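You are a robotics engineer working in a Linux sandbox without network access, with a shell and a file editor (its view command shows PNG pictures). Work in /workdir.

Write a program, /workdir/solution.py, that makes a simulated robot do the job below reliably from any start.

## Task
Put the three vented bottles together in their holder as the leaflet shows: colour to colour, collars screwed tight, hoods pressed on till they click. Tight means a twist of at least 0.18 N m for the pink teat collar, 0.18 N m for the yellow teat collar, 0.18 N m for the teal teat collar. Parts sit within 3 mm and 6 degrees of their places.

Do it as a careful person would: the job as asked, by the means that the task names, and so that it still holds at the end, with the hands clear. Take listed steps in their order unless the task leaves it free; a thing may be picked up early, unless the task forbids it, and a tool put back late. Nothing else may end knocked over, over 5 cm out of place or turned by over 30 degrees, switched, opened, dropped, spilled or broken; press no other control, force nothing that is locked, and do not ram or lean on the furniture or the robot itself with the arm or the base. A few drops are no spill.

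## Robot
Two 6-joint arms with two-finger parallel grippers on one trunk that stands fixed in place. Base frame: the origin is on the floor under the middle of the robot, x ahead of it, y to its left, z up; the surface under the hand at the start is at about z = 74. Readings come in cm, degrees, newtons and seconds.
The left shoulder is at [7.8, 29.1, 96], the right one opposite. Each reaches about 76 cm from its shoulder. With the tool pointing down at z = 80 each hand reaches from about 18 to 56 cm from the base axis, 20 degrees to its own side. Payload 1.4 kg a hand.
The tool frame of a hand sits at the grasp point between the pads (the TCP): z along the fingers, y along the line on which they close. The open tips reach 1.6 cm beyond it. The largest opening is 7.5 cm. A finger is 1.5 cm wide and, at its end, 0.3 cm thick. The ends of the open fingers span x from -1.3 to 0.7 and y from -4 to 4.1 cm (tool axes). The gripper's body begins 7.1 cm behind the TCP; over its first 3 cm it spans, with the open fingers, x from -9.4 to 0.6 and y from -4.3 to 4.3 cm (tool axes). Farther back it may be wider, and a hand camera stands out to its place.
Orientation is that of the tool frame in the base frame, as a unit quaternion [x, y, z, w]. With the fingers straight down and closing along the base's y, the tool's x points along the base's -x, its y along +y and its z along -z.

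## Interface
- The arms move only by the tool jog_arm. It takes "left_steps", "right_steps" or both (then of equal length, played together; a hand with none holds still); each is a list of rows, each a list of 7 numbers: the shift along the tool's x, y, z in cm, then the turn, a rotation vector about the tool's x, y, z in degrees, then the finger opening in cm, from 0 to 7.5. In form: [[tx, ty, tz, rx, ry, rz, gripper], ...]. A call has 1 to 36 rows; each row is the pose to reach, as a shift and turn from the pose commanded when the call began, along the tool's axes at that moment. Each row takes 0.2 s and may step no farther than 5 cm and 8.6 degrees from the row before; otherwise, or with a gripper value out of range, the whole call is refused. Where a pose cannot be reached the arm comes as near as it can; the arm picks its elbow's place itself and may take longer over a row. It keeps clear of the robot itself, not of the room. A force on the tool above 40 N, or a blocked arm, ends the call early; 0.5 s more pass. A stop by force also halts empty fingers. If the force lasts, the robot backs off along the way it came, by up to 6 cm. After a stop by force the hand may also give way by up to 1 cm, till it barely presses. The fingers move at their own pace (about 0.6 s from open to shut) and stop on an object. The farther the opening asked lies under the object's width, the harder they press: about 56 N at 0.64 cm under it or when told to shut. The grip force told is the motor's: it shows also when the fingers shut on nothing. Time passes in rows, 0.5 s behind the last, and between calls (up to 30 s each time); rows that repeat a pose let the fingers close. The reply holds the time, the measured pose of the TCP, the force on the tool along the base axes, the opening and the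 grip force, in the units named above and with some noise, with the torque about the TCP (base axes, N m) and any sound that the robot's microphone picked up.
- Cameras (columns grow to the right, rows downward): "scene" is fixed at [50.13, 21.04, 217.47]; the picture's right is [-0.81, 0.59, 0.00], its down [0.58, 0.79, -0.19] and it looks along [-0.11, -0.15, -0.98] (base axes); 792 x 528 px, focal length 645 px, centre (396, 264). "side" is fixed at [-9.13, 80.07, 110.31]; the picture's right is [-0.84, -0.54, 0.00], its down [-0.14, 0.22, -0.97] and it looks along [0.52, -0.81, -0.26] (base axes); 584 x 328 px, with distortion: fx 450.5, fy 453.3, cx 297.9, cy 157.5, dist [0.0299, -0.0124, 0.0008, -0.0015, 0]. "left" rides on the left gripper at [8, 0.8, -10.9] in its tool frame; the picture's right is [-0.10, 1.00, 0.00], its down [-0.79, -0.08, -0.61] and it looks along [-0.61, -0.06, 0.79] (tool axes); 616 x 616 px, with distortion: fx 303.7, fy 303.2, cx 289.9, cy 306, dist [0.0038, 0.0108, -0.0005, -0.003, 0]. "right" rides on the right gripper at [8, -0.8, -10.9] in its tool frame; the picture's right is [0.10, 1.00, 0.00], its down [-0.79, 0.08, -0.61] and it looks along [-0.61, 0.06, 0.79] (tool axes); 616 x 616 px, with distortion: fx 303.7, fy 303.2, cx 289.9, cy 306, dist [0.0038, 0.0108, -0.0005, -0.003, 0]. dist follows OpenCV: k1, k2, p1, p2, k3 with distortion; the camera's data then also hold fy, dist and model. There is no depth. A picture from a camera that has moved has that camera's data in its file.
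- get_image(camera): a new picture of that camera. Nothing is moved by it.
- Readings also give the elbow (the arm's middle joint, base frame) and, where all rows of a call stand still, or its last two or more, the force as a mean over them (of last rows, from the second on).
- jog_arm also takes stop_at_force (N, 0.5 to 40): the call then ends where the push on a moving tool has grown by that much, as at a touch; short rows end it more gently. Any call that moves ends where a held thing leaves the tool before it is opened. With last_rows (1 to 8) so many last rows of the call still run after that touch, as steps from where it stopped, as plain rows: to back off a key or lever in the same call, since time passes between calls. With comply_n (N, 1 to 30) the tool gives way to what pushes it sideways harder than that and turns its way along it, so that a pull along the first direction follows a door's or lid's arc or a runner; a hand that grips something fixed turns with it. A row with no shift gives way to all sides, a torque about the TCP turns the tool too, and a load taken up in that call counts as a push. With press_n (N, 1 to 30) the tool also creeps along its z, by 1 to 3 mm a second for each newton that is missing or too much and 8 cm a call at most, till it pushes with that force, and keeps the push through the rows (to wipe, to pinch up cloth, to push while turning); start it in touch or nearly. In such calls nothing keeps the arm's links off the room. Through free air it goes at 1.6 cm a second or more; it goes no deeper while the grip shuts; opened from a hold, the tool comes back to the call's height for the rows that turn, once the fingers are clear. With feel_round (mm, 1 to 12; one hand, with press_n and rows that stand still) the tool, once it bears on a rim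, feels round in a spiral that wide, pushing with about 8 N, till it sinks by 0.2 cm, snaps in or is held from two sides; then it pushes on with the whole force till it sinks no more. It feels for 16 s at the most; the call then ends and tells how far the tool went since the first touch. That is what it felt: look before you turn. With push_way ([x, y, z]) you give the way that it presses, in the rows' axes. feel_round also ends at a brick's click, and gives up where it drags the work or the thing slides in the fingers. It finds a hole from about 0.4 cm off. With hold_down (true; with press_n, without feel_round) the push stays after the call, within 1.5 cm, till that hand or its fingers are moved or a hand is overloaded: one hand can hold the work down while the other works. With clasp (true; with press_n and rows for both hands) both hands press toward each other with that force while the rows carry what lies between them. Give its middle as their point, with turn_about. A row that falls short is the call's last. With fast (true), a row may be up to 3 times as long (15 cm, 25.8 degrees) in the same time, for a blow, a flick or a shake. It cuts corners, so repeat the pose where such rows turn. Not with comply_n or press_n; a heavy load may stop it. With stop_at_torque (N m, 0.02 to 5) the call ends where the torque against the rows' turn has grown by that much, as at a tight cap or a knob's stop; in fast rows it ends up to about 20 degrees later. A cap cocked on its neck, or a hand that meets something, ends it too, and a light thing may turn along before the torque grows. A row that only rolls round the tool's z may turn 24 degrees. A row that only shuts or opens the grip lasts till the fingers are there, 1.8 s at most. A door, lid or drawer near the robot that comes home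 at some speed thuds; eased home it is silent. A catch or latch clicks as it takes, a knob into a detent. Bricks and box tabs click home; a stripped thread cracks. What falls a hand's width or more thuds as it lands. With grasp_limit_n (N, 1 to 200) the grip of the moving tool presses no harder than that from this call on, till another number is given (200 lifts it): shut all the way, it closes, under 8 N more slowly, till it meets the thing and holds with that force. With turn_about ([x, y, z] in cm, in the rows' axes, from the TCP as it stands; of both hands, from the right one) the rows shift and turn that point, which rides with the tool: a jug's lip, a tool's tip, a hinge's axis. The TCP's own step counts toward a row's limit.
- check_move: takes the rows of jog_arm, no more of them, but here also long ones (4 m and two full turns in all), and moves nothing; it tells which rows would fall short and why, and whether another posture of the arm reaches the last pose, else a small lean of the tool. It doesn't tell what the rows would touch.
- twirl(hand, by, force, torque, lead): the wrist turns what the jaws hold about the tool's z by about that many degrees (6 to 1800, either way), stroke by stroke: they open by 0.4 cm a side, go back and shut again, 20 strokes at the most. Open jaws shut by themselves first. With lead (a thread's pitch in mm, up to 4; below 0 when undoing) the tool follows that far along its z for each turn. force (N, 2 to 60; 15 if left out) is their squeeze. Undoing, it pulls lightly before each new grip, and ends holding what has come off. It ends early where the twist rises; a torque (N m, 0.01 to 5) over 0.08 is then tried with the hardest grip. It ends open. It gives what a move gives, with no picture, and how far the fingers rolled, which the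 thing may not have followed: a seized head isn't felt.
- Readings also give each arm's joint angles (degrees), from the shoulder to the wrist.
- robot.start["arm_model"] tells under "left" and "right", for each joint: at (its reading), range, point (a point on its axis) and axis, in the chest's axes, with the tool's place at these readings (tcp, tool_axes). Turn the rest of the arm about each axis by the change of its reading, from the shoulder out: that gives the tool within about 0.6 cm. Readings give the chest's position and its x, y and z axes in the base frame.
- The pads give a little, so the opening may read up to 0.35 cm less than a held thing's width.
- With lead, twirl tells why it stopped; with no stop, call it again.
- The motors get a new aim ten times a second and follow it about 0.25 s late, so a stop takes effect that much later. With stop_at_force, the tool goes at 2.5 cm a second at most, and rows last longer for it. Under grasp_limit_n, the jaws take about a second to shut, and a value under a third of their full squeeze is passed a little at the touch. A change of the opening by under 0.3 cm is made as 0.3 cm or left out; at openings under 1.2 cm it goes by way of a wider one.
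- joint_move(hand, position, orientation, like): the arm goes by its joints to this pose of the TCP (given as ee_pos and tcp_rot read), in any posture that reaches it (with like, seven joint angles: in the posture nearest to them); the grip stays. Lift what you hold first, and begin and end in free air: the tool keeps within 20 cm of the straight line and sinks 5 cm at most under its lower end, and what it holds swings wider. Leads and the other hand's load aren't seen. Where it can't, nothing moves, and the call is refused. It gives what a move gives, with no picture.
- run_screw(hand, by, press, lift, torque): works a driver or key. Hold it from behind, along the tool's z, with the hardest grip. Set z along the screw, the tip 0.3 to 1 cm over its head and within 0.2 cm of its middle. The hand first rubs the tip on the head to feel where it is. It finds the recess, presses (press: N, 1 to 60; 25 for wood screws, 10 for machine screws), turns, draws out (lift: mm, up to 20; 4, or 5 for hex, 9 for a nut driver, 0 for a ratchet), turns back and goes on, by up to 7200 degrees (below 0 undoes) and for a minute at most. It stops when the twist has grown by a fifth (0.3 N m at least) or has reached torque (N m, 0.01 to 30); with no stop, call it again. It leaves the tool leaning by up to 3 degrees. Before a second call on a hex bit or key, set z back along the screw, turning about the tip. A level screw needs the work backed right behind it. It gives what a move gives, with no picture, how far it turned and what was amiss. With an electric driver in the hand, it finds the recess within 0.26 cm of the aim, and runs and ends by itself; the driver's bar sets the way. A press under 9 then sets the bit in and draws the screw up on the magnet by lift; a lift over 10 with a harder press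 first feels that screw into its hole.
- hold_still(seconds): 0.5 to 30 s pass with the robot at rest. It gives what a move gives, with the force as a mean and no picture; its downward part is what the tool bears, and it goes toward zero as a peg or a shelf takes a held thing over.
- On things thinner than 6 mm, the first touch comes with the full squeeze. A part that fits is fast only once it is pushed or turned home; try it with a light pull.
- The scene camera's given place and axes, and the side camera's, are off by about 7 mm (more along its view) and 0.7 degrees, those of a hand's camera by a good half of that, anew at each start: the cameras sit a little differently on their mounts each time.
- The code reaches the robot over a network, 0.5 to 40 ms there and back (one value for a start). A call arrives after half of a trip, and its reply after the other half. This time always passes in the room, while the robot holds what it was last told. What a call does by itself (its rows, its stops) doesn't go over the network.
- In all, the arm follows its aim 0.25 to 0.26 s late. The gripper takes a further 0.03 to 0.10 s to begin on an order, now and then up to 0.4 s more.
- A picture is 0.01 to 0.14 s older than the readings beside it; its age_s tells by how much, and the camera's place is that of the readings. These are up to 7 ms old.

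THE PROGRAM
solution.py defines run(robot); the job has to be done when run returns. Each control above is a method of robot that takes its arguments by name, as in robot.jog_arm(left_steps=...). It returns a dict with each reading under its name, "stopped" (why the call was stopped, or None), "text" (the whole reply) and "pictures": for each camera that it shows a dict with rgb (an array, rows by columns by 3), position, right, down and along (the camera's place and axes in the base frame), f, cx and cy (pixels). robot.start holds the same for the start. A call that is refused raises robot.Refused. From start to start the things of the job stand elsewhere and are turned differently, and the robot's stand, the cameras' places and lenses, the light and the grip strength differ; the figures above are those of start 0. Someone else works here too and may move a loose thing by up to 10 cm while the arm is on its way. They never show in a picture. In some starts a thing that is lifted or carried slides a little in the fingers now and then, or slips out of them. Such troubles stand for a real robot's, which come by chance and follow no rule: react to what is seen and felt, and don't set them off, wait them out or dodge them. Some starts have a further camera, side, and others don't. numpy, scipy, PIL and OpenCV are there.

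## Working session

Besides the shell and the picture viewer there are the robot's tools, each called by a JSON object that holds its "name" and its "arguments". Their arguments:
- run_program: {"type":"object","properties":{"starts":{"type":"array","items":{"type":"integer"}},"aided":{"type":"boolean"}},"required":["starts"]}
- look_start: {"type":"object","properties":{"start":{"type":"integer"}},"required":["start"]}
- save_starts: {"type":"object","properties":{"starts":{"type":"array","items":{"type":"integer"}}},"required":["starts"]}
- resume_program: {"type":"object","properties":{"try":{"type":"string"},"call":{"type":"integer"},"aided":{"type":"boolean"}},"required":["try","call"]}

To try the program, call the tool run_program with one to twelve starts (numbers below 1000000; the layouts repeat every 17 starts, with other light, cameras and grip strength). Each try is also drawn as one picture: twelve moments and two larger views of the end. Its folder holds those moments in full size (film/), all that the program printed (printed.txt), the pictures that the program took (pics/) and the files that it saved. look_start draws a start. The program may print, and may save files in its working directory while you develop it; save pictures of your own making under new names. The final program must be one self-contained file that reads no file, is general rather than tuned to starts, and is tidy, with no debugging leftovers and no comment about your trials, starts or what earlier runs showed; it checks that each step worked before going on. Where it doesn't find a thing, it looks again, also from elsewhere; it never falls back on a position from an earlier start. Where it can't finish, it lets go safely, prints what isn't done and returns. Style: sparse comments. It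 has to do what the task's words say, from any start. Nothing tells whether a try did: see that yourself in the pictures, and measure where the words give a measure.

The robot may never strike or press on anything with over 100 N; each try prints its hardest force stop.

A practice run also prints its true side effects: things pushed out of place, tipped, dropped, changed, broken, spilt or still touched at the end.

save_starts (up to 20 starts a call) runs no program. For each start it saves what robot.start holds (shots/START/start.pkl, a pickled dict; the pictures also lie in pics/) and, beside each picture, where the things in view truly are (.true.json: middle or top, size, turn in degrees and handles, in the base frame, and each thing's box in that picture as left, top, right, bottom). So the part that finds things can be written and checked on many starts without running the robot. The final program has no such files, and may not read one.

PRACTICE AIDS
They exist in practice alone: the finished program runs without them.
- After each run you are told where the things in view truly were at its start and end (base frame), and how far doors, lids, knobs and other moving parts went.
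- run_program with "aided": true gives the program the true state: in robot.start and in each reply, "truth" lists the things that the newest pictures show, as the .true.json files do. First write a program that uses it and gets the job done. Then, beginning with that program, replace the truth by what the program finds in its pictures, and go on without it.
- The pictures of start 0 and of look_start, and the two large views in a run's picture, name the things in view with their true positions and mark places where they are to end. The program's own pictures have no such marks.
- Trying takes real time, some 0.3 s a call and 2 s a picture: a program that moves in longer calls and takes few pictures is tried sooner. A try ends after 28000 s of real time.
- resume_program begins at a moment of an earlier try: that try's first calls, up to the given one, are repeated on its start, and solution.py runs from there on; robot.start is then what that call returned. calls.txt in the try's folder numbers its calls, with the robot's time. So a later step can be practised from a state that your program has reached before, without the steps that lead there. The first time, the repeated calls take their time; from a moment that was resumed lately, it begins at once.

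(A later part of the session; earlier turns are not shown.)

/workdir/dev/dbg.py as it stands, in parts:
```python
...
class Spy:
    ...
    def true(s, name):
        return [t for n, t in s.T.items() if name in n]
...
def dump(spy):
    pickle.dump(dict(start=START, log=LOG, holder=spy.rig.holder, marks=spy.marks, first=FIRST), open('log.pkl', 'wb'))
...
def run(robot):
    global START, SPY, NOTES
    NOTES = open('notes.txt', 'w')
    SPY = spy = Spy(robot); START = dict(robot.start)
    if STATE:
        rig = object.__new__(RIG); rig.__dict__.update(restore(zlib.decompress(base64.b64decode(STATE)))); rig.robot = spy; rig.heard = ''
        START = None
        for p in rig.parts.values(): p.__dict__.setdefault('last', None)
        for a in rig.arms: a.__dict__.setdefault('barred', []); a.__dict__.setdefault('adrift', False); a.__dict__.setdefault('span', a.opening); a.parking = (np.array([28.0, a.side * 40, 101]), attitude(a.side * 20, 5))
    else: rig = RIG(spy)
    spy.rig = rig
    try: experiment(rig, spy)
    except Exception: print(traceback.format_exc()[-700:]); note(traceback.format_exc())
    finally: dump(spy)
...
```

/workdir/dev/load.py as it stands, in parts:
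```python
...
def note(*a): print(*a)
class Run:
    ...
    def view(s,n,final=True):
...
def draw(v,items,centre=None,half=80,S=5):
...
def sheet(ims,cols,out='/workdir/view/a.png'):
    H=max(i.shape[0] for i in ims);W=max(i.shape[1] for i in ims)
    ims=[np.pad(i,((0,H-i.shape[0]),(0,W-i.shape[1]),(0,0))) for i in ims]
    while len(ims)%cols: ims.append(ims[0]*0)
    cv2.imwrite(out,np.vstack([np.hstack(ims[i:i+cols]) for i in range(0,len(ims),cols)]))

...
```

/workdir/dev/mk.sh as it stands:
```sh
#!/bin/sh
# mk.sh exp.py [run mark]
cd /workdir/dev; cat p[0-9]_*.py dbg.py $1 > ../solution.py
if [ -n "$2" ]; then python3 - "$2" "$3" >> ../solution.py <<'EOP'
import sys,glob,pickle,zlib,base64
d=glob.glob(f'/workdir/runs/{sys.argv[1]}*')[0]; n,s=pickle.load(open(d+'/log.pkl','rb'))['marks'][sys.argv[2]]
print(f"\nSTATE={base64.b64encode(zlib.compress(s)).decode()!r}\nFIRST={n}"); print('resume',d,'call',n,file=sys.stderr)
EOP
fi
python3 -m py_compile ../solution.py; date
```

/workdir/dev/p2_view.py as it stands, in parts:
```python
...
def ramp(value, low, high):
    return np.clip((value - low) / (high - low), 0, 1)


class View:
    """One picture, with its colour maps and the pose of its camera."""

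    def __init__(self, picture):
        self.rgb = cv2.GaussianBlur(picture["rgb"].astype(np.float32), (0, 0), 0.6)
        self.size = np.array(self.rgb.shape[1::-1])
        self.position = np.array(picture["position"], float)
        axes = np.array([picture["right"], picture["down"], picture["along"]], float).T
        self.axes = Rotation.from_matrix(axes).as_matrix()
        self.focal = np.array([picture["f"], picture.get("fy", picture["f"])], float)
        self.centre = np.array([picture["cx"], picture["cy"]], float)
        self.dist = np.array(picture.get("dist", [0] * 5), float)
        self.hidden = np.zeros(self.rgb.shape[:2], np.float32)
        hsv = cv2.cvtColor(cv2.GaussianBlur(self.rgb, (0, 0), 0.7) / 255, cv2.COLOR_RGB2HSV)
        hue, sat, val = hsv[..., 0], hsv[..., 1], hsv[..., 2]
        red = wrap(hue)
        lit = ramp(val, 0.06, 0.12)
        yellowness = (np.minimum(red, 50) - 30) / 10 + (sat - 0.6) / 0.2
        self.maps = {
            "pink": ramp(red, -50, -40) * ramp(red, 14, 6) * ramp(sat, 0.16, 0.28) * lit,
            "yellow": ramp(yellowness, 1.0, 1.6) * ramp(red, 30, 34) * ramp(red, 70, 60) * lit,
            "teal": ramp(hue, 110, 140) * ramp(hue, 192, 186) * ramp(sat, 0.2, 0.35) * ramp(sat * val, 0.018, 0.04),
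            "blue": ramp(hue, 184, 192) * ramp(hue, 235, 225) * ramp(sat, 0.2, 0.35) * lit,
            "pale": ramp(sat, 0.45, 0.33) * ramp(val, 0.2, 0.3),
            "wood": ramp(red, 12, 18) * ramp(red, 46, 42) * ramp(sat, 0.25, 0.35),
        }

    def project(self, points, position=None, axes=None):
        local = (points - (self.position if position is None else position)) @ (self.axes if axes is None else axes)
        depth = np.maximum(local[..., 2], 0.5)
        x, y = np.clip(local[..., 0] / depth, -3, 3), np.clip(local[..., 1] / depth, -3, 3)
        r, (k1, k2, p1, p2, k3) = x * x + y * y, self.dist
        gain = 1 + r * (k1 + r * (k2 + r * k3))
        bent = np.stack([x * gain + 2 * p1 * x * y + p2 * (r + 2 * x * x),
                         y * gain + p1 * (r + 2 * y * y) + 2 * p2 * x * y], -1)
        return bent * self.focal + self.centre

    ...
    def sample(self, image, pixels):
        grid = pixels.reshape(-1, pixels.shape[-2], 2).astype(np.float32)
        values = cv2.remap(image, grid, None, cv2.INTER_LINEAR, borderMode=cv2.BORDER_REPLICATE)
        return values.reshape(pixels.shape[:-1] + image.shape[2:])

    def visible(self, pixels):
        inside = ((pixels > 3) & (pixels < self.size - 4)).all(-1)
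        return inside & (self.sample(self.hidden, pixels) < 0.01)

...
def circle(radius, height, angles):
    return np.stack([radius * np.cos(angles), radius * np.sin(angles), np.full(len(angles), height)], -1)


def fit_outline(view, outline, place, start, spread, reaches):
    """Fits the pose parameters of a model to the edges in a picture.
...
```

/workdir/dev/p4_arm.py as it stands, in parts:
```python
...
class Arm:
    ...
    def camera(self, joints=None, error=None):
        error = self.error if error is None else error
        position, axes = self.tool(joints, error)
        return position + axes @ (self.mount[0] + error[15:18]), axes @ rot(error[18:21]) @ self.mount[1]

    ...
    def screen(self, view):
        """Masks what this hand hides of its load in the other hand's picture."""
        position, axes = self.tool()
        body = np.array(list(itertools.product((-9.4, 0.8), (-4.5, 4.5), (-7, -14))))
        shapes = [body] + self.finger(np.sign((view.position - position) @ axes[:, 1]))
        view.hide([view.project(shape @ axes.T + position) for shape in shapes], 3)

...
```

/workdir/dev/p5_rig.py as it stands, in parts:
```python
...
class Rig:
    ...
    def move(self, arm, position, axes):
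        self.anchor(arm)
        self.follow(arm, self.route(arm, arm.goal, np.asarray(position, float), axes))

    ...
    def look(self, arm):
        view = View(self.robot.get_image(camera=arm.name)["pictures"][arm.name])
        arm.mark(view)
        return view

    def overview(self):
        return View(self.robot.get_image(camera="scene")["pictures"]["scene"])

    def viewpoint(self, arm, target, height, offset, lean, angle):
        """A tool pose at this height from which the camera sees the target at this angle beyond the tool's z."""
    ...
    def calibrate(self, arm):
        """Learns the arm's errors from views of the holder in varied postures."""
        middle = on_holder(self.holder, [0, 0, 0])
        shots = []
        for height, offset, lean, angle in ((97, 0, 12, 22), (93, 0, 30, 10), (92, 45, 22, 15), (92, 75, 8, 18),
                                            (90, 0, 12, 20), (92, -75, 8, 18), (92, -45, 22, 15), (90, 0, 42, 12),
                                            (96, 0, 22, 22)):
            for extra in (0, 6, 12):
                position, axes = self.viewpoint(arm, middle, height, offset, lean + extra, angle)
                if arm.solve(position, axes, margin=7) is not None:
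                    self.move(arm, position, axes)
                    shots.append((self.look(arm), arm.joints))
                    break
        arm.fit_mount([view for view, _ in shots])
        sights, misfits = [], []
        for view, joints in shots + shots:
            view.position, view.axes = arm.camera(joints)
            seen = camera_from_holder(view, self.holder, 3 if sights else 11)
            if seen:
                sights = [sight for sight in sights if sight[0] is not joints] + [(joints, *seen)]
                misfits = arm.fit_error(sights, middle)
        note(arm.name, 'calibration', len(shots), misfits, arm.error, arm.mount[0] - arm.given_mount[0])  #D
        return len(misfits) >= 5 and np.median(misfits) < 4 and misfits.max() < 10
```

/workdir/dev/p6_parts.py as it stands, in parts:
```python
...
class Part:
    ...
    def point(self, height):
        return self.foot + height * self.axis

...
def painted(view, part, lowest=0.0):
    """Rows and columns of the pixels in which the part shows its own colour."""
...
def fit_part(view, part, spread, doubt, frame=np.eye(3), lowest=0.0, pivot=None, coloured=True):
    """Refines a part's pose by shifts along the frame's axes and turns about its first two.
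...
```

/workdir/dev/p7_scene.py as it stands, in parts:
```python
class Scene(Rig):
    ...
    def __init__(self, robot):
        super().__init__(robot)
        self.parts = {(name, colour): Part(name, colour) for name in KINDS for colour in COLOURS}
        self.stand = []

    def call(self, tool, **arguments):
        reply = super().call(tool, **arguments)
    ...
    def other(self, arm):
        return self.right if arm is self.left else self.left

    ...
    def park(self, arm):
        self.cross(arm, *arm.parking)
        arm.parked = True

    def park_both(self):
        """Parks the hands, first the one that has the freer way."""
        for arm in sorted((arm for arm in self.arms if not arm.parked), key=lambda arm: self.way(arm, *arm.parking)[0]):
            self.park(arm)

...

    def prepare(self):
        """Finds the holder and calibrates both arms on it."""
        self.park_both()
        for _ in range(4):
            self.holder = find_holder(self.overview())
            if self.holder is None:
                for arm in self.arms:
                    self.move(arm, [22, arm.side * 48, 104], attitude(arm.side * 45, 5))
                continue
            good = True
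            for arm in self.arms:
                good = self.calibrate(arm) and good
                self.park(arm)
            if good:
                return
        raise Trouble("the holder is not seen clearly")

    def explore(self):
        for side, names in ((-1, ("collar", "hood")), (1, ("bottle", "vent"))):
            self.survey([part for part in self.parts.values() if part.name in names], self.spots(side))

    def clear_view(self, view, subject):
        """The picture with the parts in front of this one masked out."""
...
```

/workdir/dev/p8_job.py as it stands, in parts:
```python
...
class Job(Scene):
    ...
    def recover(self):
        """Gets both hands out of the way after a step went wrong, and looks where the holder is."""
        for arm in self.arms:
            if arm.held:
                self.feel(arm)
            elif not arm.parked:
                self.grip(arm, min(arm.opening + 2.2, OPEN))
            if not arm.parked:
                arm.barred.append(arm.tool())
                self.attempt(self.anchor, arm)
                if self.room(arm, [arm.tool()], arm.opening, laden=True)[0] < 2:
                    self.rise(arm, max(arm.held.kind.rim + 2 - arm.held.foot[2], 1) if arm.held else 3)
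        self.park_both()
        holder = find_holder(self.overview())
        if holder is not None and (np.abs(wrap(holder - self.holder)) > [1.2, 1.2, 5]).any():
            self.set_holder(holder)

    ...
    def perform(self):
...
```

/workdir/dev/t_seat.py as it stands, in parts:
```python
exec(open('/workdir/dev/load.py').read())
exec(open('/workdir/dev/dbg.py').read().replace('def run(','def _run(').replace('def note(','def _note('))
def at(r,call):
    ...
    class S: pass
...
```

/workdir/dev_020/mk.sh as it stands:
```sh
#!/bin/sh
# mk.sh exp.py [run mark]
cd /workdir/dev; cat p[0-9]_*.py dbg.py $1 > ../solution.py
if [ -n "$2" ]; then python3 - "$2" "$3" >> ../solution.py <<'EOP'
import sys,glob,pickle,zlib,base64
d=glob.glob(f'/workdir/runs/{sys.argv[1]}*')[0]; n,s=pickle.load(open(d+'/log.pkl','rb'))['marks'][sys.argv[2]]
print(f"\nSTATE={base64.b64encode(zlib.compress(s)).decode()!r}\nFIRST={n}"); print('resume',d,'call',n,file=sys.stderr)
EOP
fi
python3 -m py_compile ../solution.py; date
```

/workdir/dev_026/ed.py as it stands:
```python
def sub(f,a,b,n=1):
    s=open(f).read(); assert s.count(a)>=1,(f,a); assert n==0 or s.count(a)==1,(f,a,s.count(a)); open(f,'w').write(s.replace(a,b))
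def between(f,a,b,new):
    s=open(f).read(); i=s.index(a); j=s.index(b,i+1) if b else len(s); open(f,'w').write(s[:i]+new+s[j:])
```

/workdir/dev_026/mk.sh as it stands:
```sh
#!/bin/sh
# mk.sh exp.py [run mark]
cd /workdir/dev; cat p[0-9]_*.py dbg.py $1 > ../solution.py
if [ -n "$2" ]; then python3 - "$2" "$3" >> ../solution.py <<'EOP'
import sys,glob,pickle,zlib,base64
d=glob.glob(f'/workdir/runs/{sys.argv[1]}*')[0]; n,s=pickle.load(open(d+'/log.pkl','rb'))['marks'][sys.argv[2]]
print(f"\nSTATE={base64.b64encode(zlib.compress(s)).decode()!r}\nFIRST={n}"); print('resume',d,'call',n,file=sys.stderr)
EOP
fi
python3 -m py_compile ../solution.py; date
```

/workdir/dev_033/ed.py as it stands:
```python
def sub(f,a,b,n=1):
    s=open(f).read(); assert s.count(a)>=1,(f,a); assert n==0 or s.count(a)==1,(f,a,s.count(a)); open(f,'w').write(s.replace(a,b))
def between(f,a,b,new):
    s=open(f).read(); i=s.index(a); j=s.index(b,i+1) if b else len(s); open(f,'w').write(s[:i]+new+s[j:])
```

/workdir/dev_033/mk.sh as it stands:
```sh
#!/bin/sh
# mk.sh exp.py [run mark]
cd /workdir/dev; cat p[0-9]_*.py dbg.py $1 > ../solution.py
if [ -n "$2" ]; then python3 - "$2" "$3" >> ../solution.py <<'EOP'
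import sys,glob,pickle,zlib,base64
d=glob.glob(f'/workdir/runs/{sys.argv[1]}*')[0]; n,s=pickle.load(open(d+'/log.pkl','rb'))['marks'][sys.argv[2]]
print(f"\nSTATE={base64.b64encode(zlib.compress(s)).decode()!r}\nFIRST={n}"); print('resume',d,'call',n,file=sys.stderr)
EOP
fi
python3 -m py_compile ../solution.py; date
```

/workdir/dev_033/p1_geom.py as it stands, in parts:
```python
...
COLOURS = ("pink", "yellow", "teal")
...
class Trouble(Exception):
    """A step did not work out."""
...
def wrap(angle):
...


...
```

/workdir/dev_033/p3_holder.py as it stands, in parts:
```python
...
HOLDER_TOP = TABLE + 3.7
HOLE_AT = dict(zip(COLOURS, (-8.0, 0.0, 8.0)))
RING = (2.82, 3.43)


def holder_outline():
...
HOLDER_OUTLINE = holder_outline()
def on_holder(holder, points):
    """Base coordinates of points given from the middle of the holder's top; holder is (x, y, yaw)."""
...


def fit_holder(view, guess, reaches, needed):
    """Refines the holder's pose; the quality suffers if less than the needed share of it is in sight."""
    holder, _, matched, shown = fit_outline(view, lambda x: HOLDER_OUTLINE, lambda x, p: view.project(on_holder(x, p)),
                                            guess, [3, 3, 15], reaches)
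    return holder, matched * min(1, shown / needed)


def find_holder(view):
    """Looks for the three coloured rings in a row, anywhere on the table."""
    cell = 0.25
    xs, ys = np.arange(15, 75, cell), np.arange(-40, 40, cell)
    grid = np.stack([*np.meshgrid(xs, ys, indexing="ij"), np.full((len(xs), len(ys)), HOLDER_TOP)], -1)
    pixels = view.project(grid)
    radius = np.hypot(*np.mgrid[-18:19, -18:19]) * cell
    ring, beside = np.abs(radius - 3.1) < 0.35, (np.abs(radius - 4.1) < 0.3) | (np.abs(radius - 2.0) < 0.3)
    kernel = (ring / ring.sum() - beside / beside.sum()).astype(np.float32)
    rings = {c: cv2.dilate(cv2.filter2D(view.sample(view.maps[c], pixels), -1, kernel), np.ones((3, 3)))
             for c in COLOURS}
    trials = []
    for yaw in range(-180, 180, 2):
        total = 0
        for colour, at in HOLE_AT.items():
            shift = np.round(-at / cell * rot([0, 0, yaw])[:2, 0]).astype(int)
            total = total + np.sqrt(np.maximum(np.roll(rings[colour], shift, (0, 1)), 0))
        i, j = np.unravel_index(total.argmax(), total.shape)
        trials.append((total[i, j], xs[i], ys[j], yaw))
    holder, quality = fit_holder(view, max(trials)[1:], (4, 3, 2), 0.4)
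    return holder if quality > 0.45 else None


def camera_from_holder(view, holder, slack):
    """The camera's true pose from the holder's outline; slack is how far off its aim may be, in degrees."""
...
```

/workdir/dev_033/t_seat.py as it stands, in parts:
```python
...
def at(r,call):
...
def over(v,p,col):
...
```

```bash
cd /workdir/dev; cat > t_rings2.py <<'E'
exec(open('/workdir/dev/t_seat.py').read())
R=pickle.load(open('rings.pkl','rb')); D=[]
ang=np.radians(np.arange(0,360,15))
for d,n,cam,pos,axes,H in R:
    f=glob.glob(f'/workdir/runs/{d}/pics/{n:03d}_{cam}.png')[0]
    if 'cur' not in globals() or cur!=d: r=Run('/workdir/runs/'+d); cur=d
    v=r.view(n); v.position,v.axes=pos,axes
    if 'start96' in d:
        H=fit_outline(v,lambda x:HOLDER_OUTLINE[4:],lambda x,p:v.project(on_holder(x,p)),H,[3,3,15],(4,4,3,2,2))[0]; print(H)
    hsv=cv2.GaussianBlur(v.rgb,(0,0),.7)
    row={}
    for c,a in HOLE_AT.items():
        for k,pts in ((c,circle(3.12,0,ang)),('wood '+c,circle(4.3,0,np.radians([35,45,55,125,135,145,215,225,235,305,315,325])))):
            px=v.project(on_holder(H,pts+[a,0,0])); ok=v.visible(px)
            if ok.sum()>5:
                rgb=np.median(v.sample(hsv,px)[ok],0); h=cv2.cvtColor((rgb/255).astype(np.float32)[None,None],cv2.COLOR_RGB2HSV)[0,0]
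                row[k]=(*h,v.sample(v.maps[c],px)[ok].mean())
    D.append((d,n,cam,row))
pickle.dump(D,open('rings2.pkl','wb'))
E
time python3 t_rings2.py; cat > t_a.py <<'E'
import pickle,numpy as np,cv2
D=pickle.load(open('/workdir/dev/rings2.pkl','rb'))
col={'pink':(200,0,255),'yellow':(0,200,255),'teal':(160,160,0)}
ims=[]
for lo,hi in ((0,.6),(.6,.8),(.8,.9),(.9,1.01)):
    im=np.full((500,560,3),255,np.uint8)
    for h in range(-60,81,10): x=int((h+60)*4); cv2.line(im,(x,0),(x,500),(225,225,225)); cv2.putText(im,str(h),(x,495),0,.35,(0,0,0))
    for s in range(0,11): y=500-s*50; cv2.line(im,(0,y),(560,y),(225,225,225)); cv2.putText(im,str(s/10),(0,y),0,.35,(0,0,0))
    cv2.putText(im,f'val {lo}-{hi}',(200,20),0,.6,(0,0,0))
    for d,n,cam,row in D:
        for k,(h,s,v,m) in row.items():
            if lo<=v<hi and k!='teal':
                h=(h+180)%360-180
                cv2.circle(im,(int((h+60)*4),int(500-s*500)),3 if cam=='scene' else 1,col.get(k,(60,60,60)),1)
    ims.append(im)
cv2.imwrite('/workdir/view/a.png',np.vstack([np.hstack(ims[:2]),np.hstack(ims[2:])]))
for c in col:
    L=sorted((row[c][3],d,n,cam,np.round(row[c][:3],2).tolist(),np.round(row.get('wood '+c,[0]*3)[:3],2).tolist()) for d,n,cam,row in D if c in row)
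    print(c,len(L),[round(float(L[int(len(L)*q)][0]),2) for q in (.01,.03,.1,.3)])
    for l in L[:7]: print('  ',round(float(l[0]),2),*l[1:4],*[[round(x,2) for x in y] for y in l[4:]])
E
python3 t_a.py
```

```text
[  37.      3.07 -100.53]
pink 1134 [0.28, 0.48, 0.75, 0.98]
   0.01 037_start96 8 scene [348.11, 0.16, 0.97] [42.82, 0.18, 0.94]
   0.03 032_start65 46 right [327.38, 0.14, 0.99] [58.21, 0.23, 1.0]
   0.07 020_start6 4 scene [353.31, 0.16, 0.91] [43.83, 0.19, 0.89]
   0.13 032_start65 32 right [319.53, 0.18, 0.99] [55.34, 0.24, 1.0]
   0.13 032_start71 36 right [340.21, 0.15, 1.0] [53.72, 0.16, 1.0]
   0.15 032_start71 34 right [347.27, 0.17, 1.0] [48.44, 0.2, 0.99]
   0.16 023_start10 4 scene [352.62, 0.18, 0.85] [44.24, 0.22, 0.83]
yellow 1134 [0.8, 0.99, 1.0, 1.0]
   0.0 037_start96 8 scene [51.37, 0.36, 0.98] [41.32, 0.19, 0.92]
   0.24 037_start88 8 scene [46.42, 0.51, 0.88] [38.51, 0.37, 0.81]
   0.46 023_start10 4 scene [51.34, 0.46, 0.86] [44.65, 0.27, 0.8]
   0.52 020_start6 4 scene [52.88, 0.47, 0.91] [45.05, 0.24, 0.86]
   0.57 033_start77 8 scene [45.59, 0.55, 0.92] [36.62, 0.38, 0.82]
   0.57 032_start65 34 right [59.99, 0.5, 1.0] [52.01, 0.21, 0.99]
   0.61 032_start74 4 scene [44.72, 0.58, 0.96] [37.07, 0.41, 0.91]
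teal 1133 [0.45, 0.73, 0.91, 1.0]
   0.02 032_start71 4 scene [134.32, 0.18, 0.63] [41.44, 0.4, 0.77]
   0.05 024_start41 4 scene [136.23, 0.19, 0.68] [39.71, 0.38, 0.83]
   0.16 032_start74 4 scene [135.47, 0.22, 0.67] [36.78, 0.45, 0.87]
   0.3 023_start13 4 scene [145.58, 0.26, 0.55] [35.79, 0.48, 0.72]
   0.33 032_start66 4 scene [138.09, 0.24, 0.65] [39.02, 0.46, 0.82]
   0.34 032_start76 4 scene [150.38, 0.26, 0.53] [36.13, 0.46, 0.69]
   0.37 037_start98 8 scene [150.65, 0.26, 0.61] [39.17, 0.41, 0.73]
real	0m44.227s
user	0m42.723s
sys	0m2.000s
```

View /workdir/view/a.png

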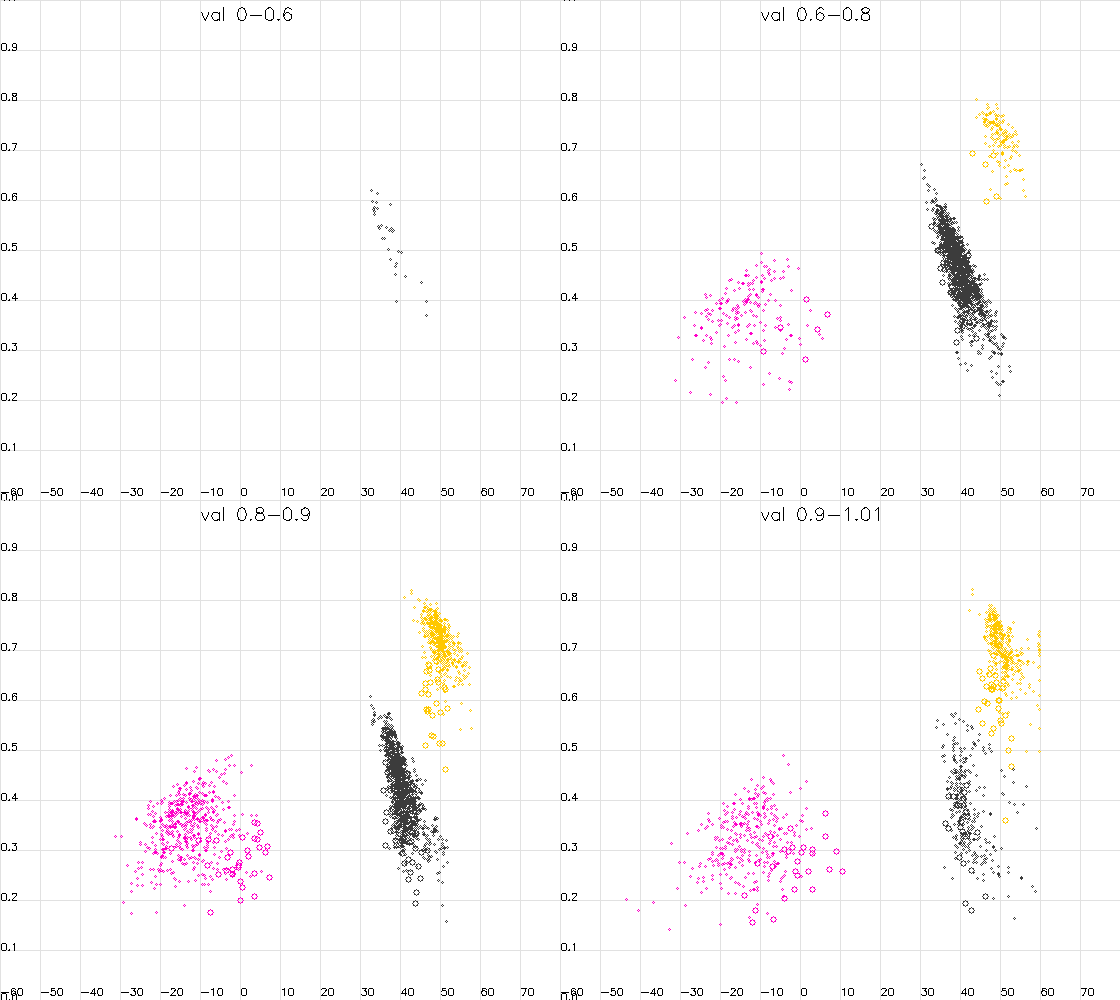

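```bash
cd /workdir/dev; grep -n '"wood"\|wood' p*_*.py; cat > t_e.py <<'E'
from ed import *
f='p2_view.py'
between(f,'''        hsv = cv2.cvtColor(''','''    def project(''','''        self.hsv = cv2.cvtColor(cv2.GaussianBlur(self.rgb, (0, 0), 0.7) / 255, cv2.COLOR_RGB2HSV)
        self.maps = colour_maps(self.hsv)

    def vivid(self, gain):
        """The same picture with stronger colours, for what glare has washed out."""
        view = copy.copy(self)
        view.maps = self.maps if gain == 1 else colour_maps(self.hsv * np.float32([1, gain, 1]))
        return view

''')
sub(f,'''class View:
''','''def colour_maps(hsv):
    """How surely each pixel shows each paint, from 0 to 1."""
    hue, sat, val = hsv[..., 0], hsv[..., 1], hsv[..., 2]
    red, lit = wrap(hue), ramp(val, 0.06, 0.12)
    yellowness = (np.minimum(red, 50) - 30) / 10 + (sat - 0.6) / 0.2
    return {
        "pink": ramp(red, -50, -40) * ramp(red, 14, 6) * ramp(sat, 0.16, 0.28) * lit,
        "yellow": ramp(yellowness, 1.0, 1.6) * ramp(red, 30, 34) * ramp(red, 70, 60) * lit,
        "teal": ramp(hue, 110, 140) * ramp(hue, 192, 186) * ramp(sat, 0.2, 0.35) * ramp(sat * val, 0.018, 0.04),
        "blue": ramp(hue, 184, 192) * ramp(hue, 235, 225) * ramp(sat, 0.2, 0.35) * lit,
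        "pale": ramp(sat, 0.45, 0.33) * ramp(val, 0.2, 0.3),
    }


class View:
''')
f='p3_holder.py'
between(f,'def fit_holder(','def find_holder(','''def fit_holder(view, guess, reaches, needed):
    """Refines the holder's pose; the quality suffers if less than the needed share of it is in sight."""
    fits = []
    for gain in GAINS:
        holder, _, matched, shown = fit_outline(view.vivid(gain), lambda x: HOLDER_OUTLINE,
                                                lambda x, p: view.project(on_holder(x, p)), guess, [3, 3, 15], reaches)
        fits.append((holder, matched * min(1, shown / needed)))
        if matched > 0.7:
            break
    return max(fits, key=lambda fit: fit[1])


''')
sub(f,'''def find_holder(view):
    """Looks for the three coloured rings in a row, anywhere on the table."""
''','''def guess_holder(view):
    """Looks for the three coloured rings in a row, anywhere on the table."""
''')
sub(f,'''    rings = {c: cv2.dilate(cv2.filter2D(view.sample(view.maps[c], pixels), -1, kernel), np.ones((3, 3)))
             for c in COLOURS}
''','''    maps = [view.vivid(gain).maps for gain in GAINS]
    rings = {c: cv2.dilate(np.max([cv2.filter2D(view.sample(one[c], pixels), -1, kernel) for one in maps], 0), np.ones((3, 3)))
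             for c in COLOURS}
''')
sub(f,'''    holder, quality = fit_holder(view, max(trials)[1:], (4, 3, 2), 0.4)
''','''    return np.array(max(trials)[1:])


def find_holder(view):
    holder, quality = fit_holder(view, guess_holder(view), (4, 3, 2), 0.4)
''')
sub(f,'RING = (2.82, 3.43)\n','RING = (2.82, 3.43)\nGAINS = (1, 1.4, 2)\n')
sub('p5_rig.py','''        for view, joints in shots + shots:
            view.position, view.axes = arm.camera(joints)
            seen = camera_from_holder(view, self.holder, 3 if sights else 11)
''','''        for view, joints in shots + shots:
            view.position, view.axes = arm.camera(joints)
            poses = (camera_from_holder(view.vivid(gain), self.holder, 3 if sights else 11) for gain in GAINS)
            seen = next(filter(None, poses), None)
''')
f='p7_scene.py'
between(f,'    def prepare(self):','    def explore(self):','''    def scout(self, arm):
        """Looks for the holder with a hand's camera."""
        self.move(arm, *self.viewpoint(arm, np.array([42, 0, HOLDER_TOP]), 101, 0, 12, 22))
        view = self.look(arm)
        self.park(arm)
        holder = guess_holder(view)
        return holder if any(camera_from_holder(view.vivid(gain), holder, 2) for gain in GAINS) else None

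    def prepare(self):
        """Finds the holder, from above or else with a hand, and calibrates both arms on it."""
        self.park_both()
        for scout in (None, None, *self.arms):
            self.holder, self.overhead = self.scout(scout) if scout else find_holder(self.overview()), not scout
            good = self.holder is not None
            for arm in self.arms if good else ():
                good = self.calibrate(arm) and good
                self.park(arm)
            if good:
                return
        raise Trouble("the holder is not seen clearly")

''')
sub(f,'''        self.stand = []
''','''        self.stand = []
        self.overhead = False
''')
sub('p8_job.py','''        holder = find_holder(self.overview())
        if holder is not None and''','''        holder = find_holder(self.overview()) if self.overhead else None
        if holder is not None and''')
sub('dbg.py',"        START = None\n","        START = None; rig.__dict__.setdefault('overhead', True)\n")
E
python3 t_e.py; cat > t_a.py <<'E'
exec(open('/workdir/dev/t_seat.py').read())
import time,json
R=pickle.load(open('rings.pkl','rb')); out=[]
for d,n,cam,pos,axes,H in R:
    if cam!='scene': continue
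    r=Run('/workdir/runs/'+d); v=r.view(n); t=time.time()
    h,q=fit_holder(v,guess_holder(v),(4,3,2),.4)
    q1=fit_outline(v,lambda x:HOLDER_OUTLINE,lambda x,p:v.project(on_holder(x,p)),h,[3,3,15],(4,3,2))[2]
    out.append((round(q,2),round(q1,2),d,wrap(h-H),time.time()-t))
for o in sorted(out,key=lambda o:o[0])[:10]: print(o)
print(np.abs([o[3] for o in out if 'start96' not in o[2]]).max(0))
for s in sorted(glob.glob('/workdir/shots/*')):
    st=pickle.load(open(s+'/start.pkl','rb')); v=View(st['pictures']['scene'])
    T=json.load(open(s+'/pics/000_scene.true.json')); T=[t for t in (T if isinstance(T,list) else T['things']) if 'holder' in t['name']]
    h,q=fit_holder(v,guess_holder(v),(4,3,2),.4)
    if T and (q<0.65 or np.abs(wrap(h-[*T[0]['centre'][:2],T[0]['yaw']])).max()>3): print(s[-4:],round(q,2),wrap(h-[*T[0]['centre'][:2],T[0]['yaw']]))
E
python3 t_a.py
```

```text
p2_view.py:32:            "wood": ramp(red, 12, 18) * ramp(red, 46, 42) * ramp(sat, 0.25, 0.35),
(np.float64(0.57), np.float64(0.57), '020_start12', array([ 0.01,  0.01, -0.06]), 0.2222583293914795)
(np.float64(0.61), np.float64(0.6), '023_start13', array([ 0., -0.,  0.]), 0.2192983627319336)
(np.float64(0.61), np.float64(0.6), '032_start76', array([0.  , 0.01, 0.01]), 0.21623873710632324)
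(np.float64(0.61), np.float64(0.35), '037_start96', array([-0.41, -0.23,  0.03]), 0.22792792320251465)
(np.float64(0.62), np.float64(0.61), '023_start10', array([-0.  , -0.  ,  0.03]), 0.21538114547729492)
(np.float64(0.63), np.float64(0.51), '024_start41', array([-0.02,  0.03, -0.01]), 0.23811912536621094)
(np.float64(0.64), np.float64(0.64), '024_start37', array([0., 0., 0.]), 0.25215864181518555)
(np.float64(0.64), np.float64(0.64), '024_start38', array([-0.01, -0.  ,  0.02]), 0.25562477111816406)
(np.float64(0.64), np.float64(0.64), '024_start48', array([0., 0., 0.]), 0.23536372184753418)
(np.float64(0.64), np.float64(0.61), '032_start74', array([ 0.  , -0.  , -0.01]), 0.22310376167297363)
[0.02 0.03 0.1 ]
s/10 0.62 [-1.16 -0.54  1.16]
s/11 0.64 [-0.69 -1.15  0.28]
s/12 0.57 [-0.59  0.1  -0.5 ]
s/13 0.42 [-0.31  1.4   0.16]
s/14 0.53 [ 0.07 -0.55 -0.43]
s/15 0.61 [ 0.61 -0.67  1.17]
s/16 0.48 [-0.59  0.36 -0.35]
s/17 0.43 [0.42 0.56 0.48]
s/19 0.52 [ 0.19 -0.54 -0.46]
ts/2 0.51 [ 0.71 -1.49 -0.54]
s/20 0.5 [-0.81 -1.28 -0.62]
2001 0.5 [-0.37  0.98 -0.33]
2002 0.59 [-2.11 -0.24 -0.69]
2004 0.57 [-0.1  -0.29  0.14]
2005 0.61 [ 0.36  0.13 -0.22]
2008 0.38 [-0.89  0.57  0.31]
2009 0.62 [ 0.29 -0.64 -0.46]
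2010 0.31 [  4.46 -14.99 153.73]
2011 0.55 [0.09 0.27 0.2 ]
2012 0.64 [-0.64 -0.19 -0.13]
2015 0.68 [-3.22  0.35  0.46]
2016 0.64 [-1.53  0.52  1.24]
2019 0.15 [ -7.58 -30.8  165.99]
s/21 0.55 [ 1.14  0.63 -0.41]
s/24 0.39 [-0.07 -0.26 -0.99]
s/25 0.2 [  -9.29   28.34 -140.86]
s/26 0.64 [0.89 0.8  0.06]
s/29 0.41 [-0.41 -0.44 -0.29]
ts/3 0.65 [-1.29 -1.11 -0.51]
s/30 0.49 [-0.15  0.53 -0.03]
s/31 0.58 [ 1.3  -1.08 -0.2 ]
s/33 0.33 [   3.72  -12.79 -127.87]
s/34 0.61 [0.72 0.55 0.45]
s/35 0.61 [ 0.5  -0.86 -0.31]
ts/5 0.39 [-0.6   1.   -0.51]
ts/6 0.58 [ 0.14 -0.22 -0.17]
ts/7 0.57 [ 0.83 -0.68 -0.02]
ts/8 0.54 [-1.12 -0.73  0.34]
ts/9 0.59 [-0.25  0.24 -0.02]
```

```bash
cd /workdir/dev; cat > t_e.py <<'E'
from ed import *
sub('p8_job.py','''        if holder is not None and (np.abs(wrap(holder - self.holder)) > [1.2, 1.2, 5]).any():
''','''        change = np.zeros(3) if holder is None else np.abs(wrap(holder - self.holder))
        if (change > [1.2, 1.2, 5]).any() and change[2] < 90:
''')
E
python3 t_e.py; cat > t_a.py <<'E'
exec(open('/workdir/dev/t_seat.py').read())
ims=[]
for run,call,key in (('037_start91',413,('collar','teal')),('037_start87',416,('collar','teal')),('033_start72',317,('collar','yellow')),('033_start84',393,('collar','teal'))):
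    g,arm,v=at(Run(run),call); p=g.parts[key]
    if call==413: g.other(arm).screen(v)
    cv=g.clear_view(v,p); seen,q=fit_part(cv,p,[1,1,.3,1,1],.8); print(q, cv.maps[p.paint][painted(cv,seen)].mean())
    px=np.concatenate([o[0] for o in over(v,seen,0)]); vis=cv.visible(px)
    ims.append(draw(v,[(px[vis],(0,255,0)),(px[~vis],(0,0,255))],v.project(seen.point(2)),90,3))
sheet(ims,2)
E
python3 t_a.py; grep -A12 "pick teal collar.*0.15 ERR" ../runs/037_start87/notes.txt | grep -v " at .* hood" | cut -c1-150
```

```text
0.2950310559006212 0.9461801
0.12450023816556345 0.54226774
0.12443048990878862 0.46721643
0.18210215568542482 0.5463065
[416]    pick teal collar [ 0.22  0.13 -0.77] 0.15 ERR [ 0.11  1.07 -0.8 ] tilt 0
[418]       way right [ 27. -24. 101.] 101 [(0.0)]
[420]       at teal collar None [(0.79)] 
[421]       way right [ 39. -31. 101.] 101 [(0.0)]
[423]       at teal collar [ 36.67 -19.97  74.  ] [(0.79), (0.8)] ERR [ 0.3  -0.11 -0.02] tilt 0
[423]    plan teal collar right [ 0.58 18.34 25.    0.  ] 18.1 32.25
[424]       way right [ 36.27 -20.1   82.26] 101 [(0.0)]
```

View /workdir/view/a.png

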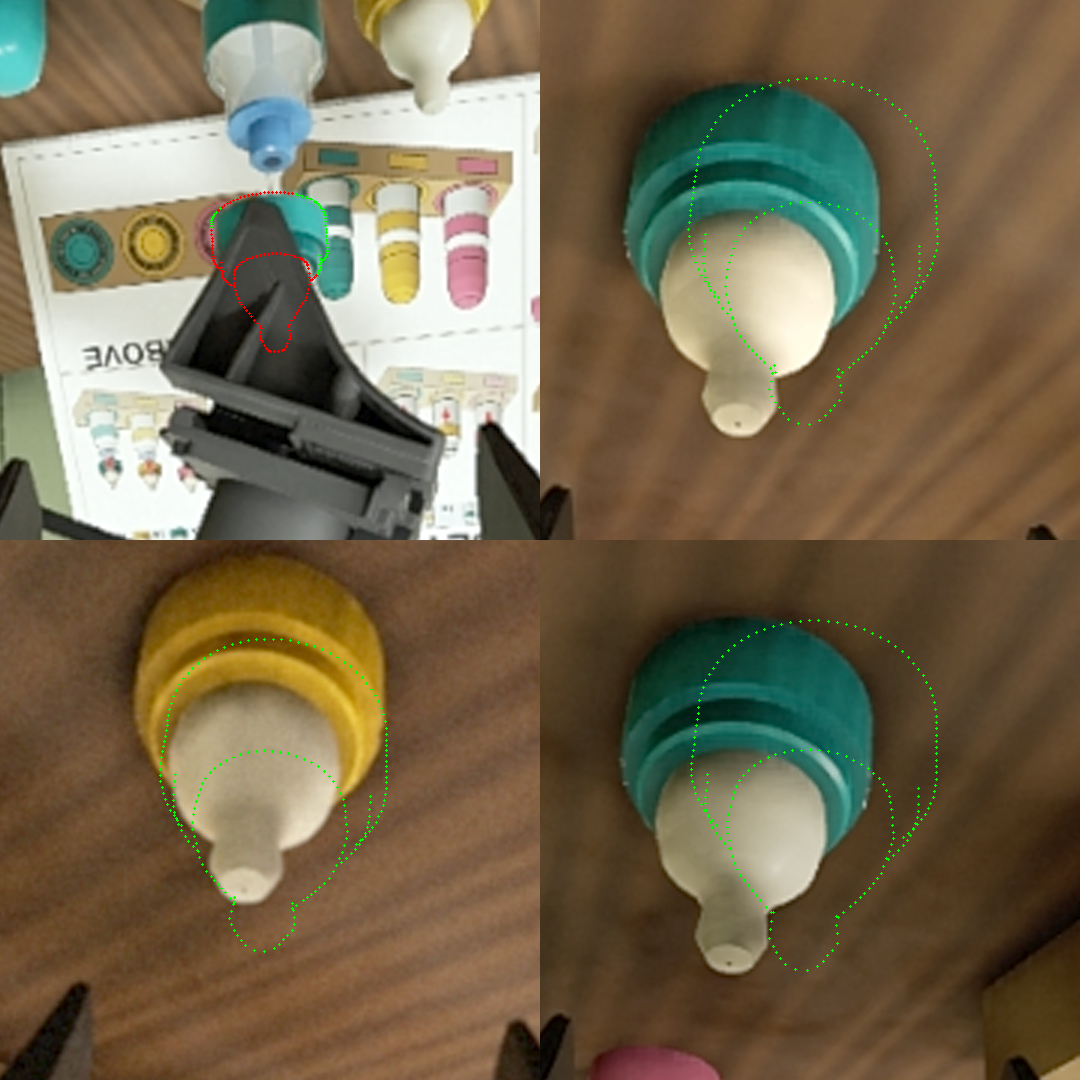

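```bash
cd /workdir/dev; cat > x_scout.py <<'E'
def experiment(g, spy):
    h = spy.true('holder')
    if h and round(h[0]['yaw']) in (-94, -60, -81):
        note('TROUBLE forced scout')
        globals()['find_holder'] = lambda view: None
    g.perform()
E
./mk.sh x_scout.py
```

```text
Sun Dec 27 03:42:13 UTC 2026
```

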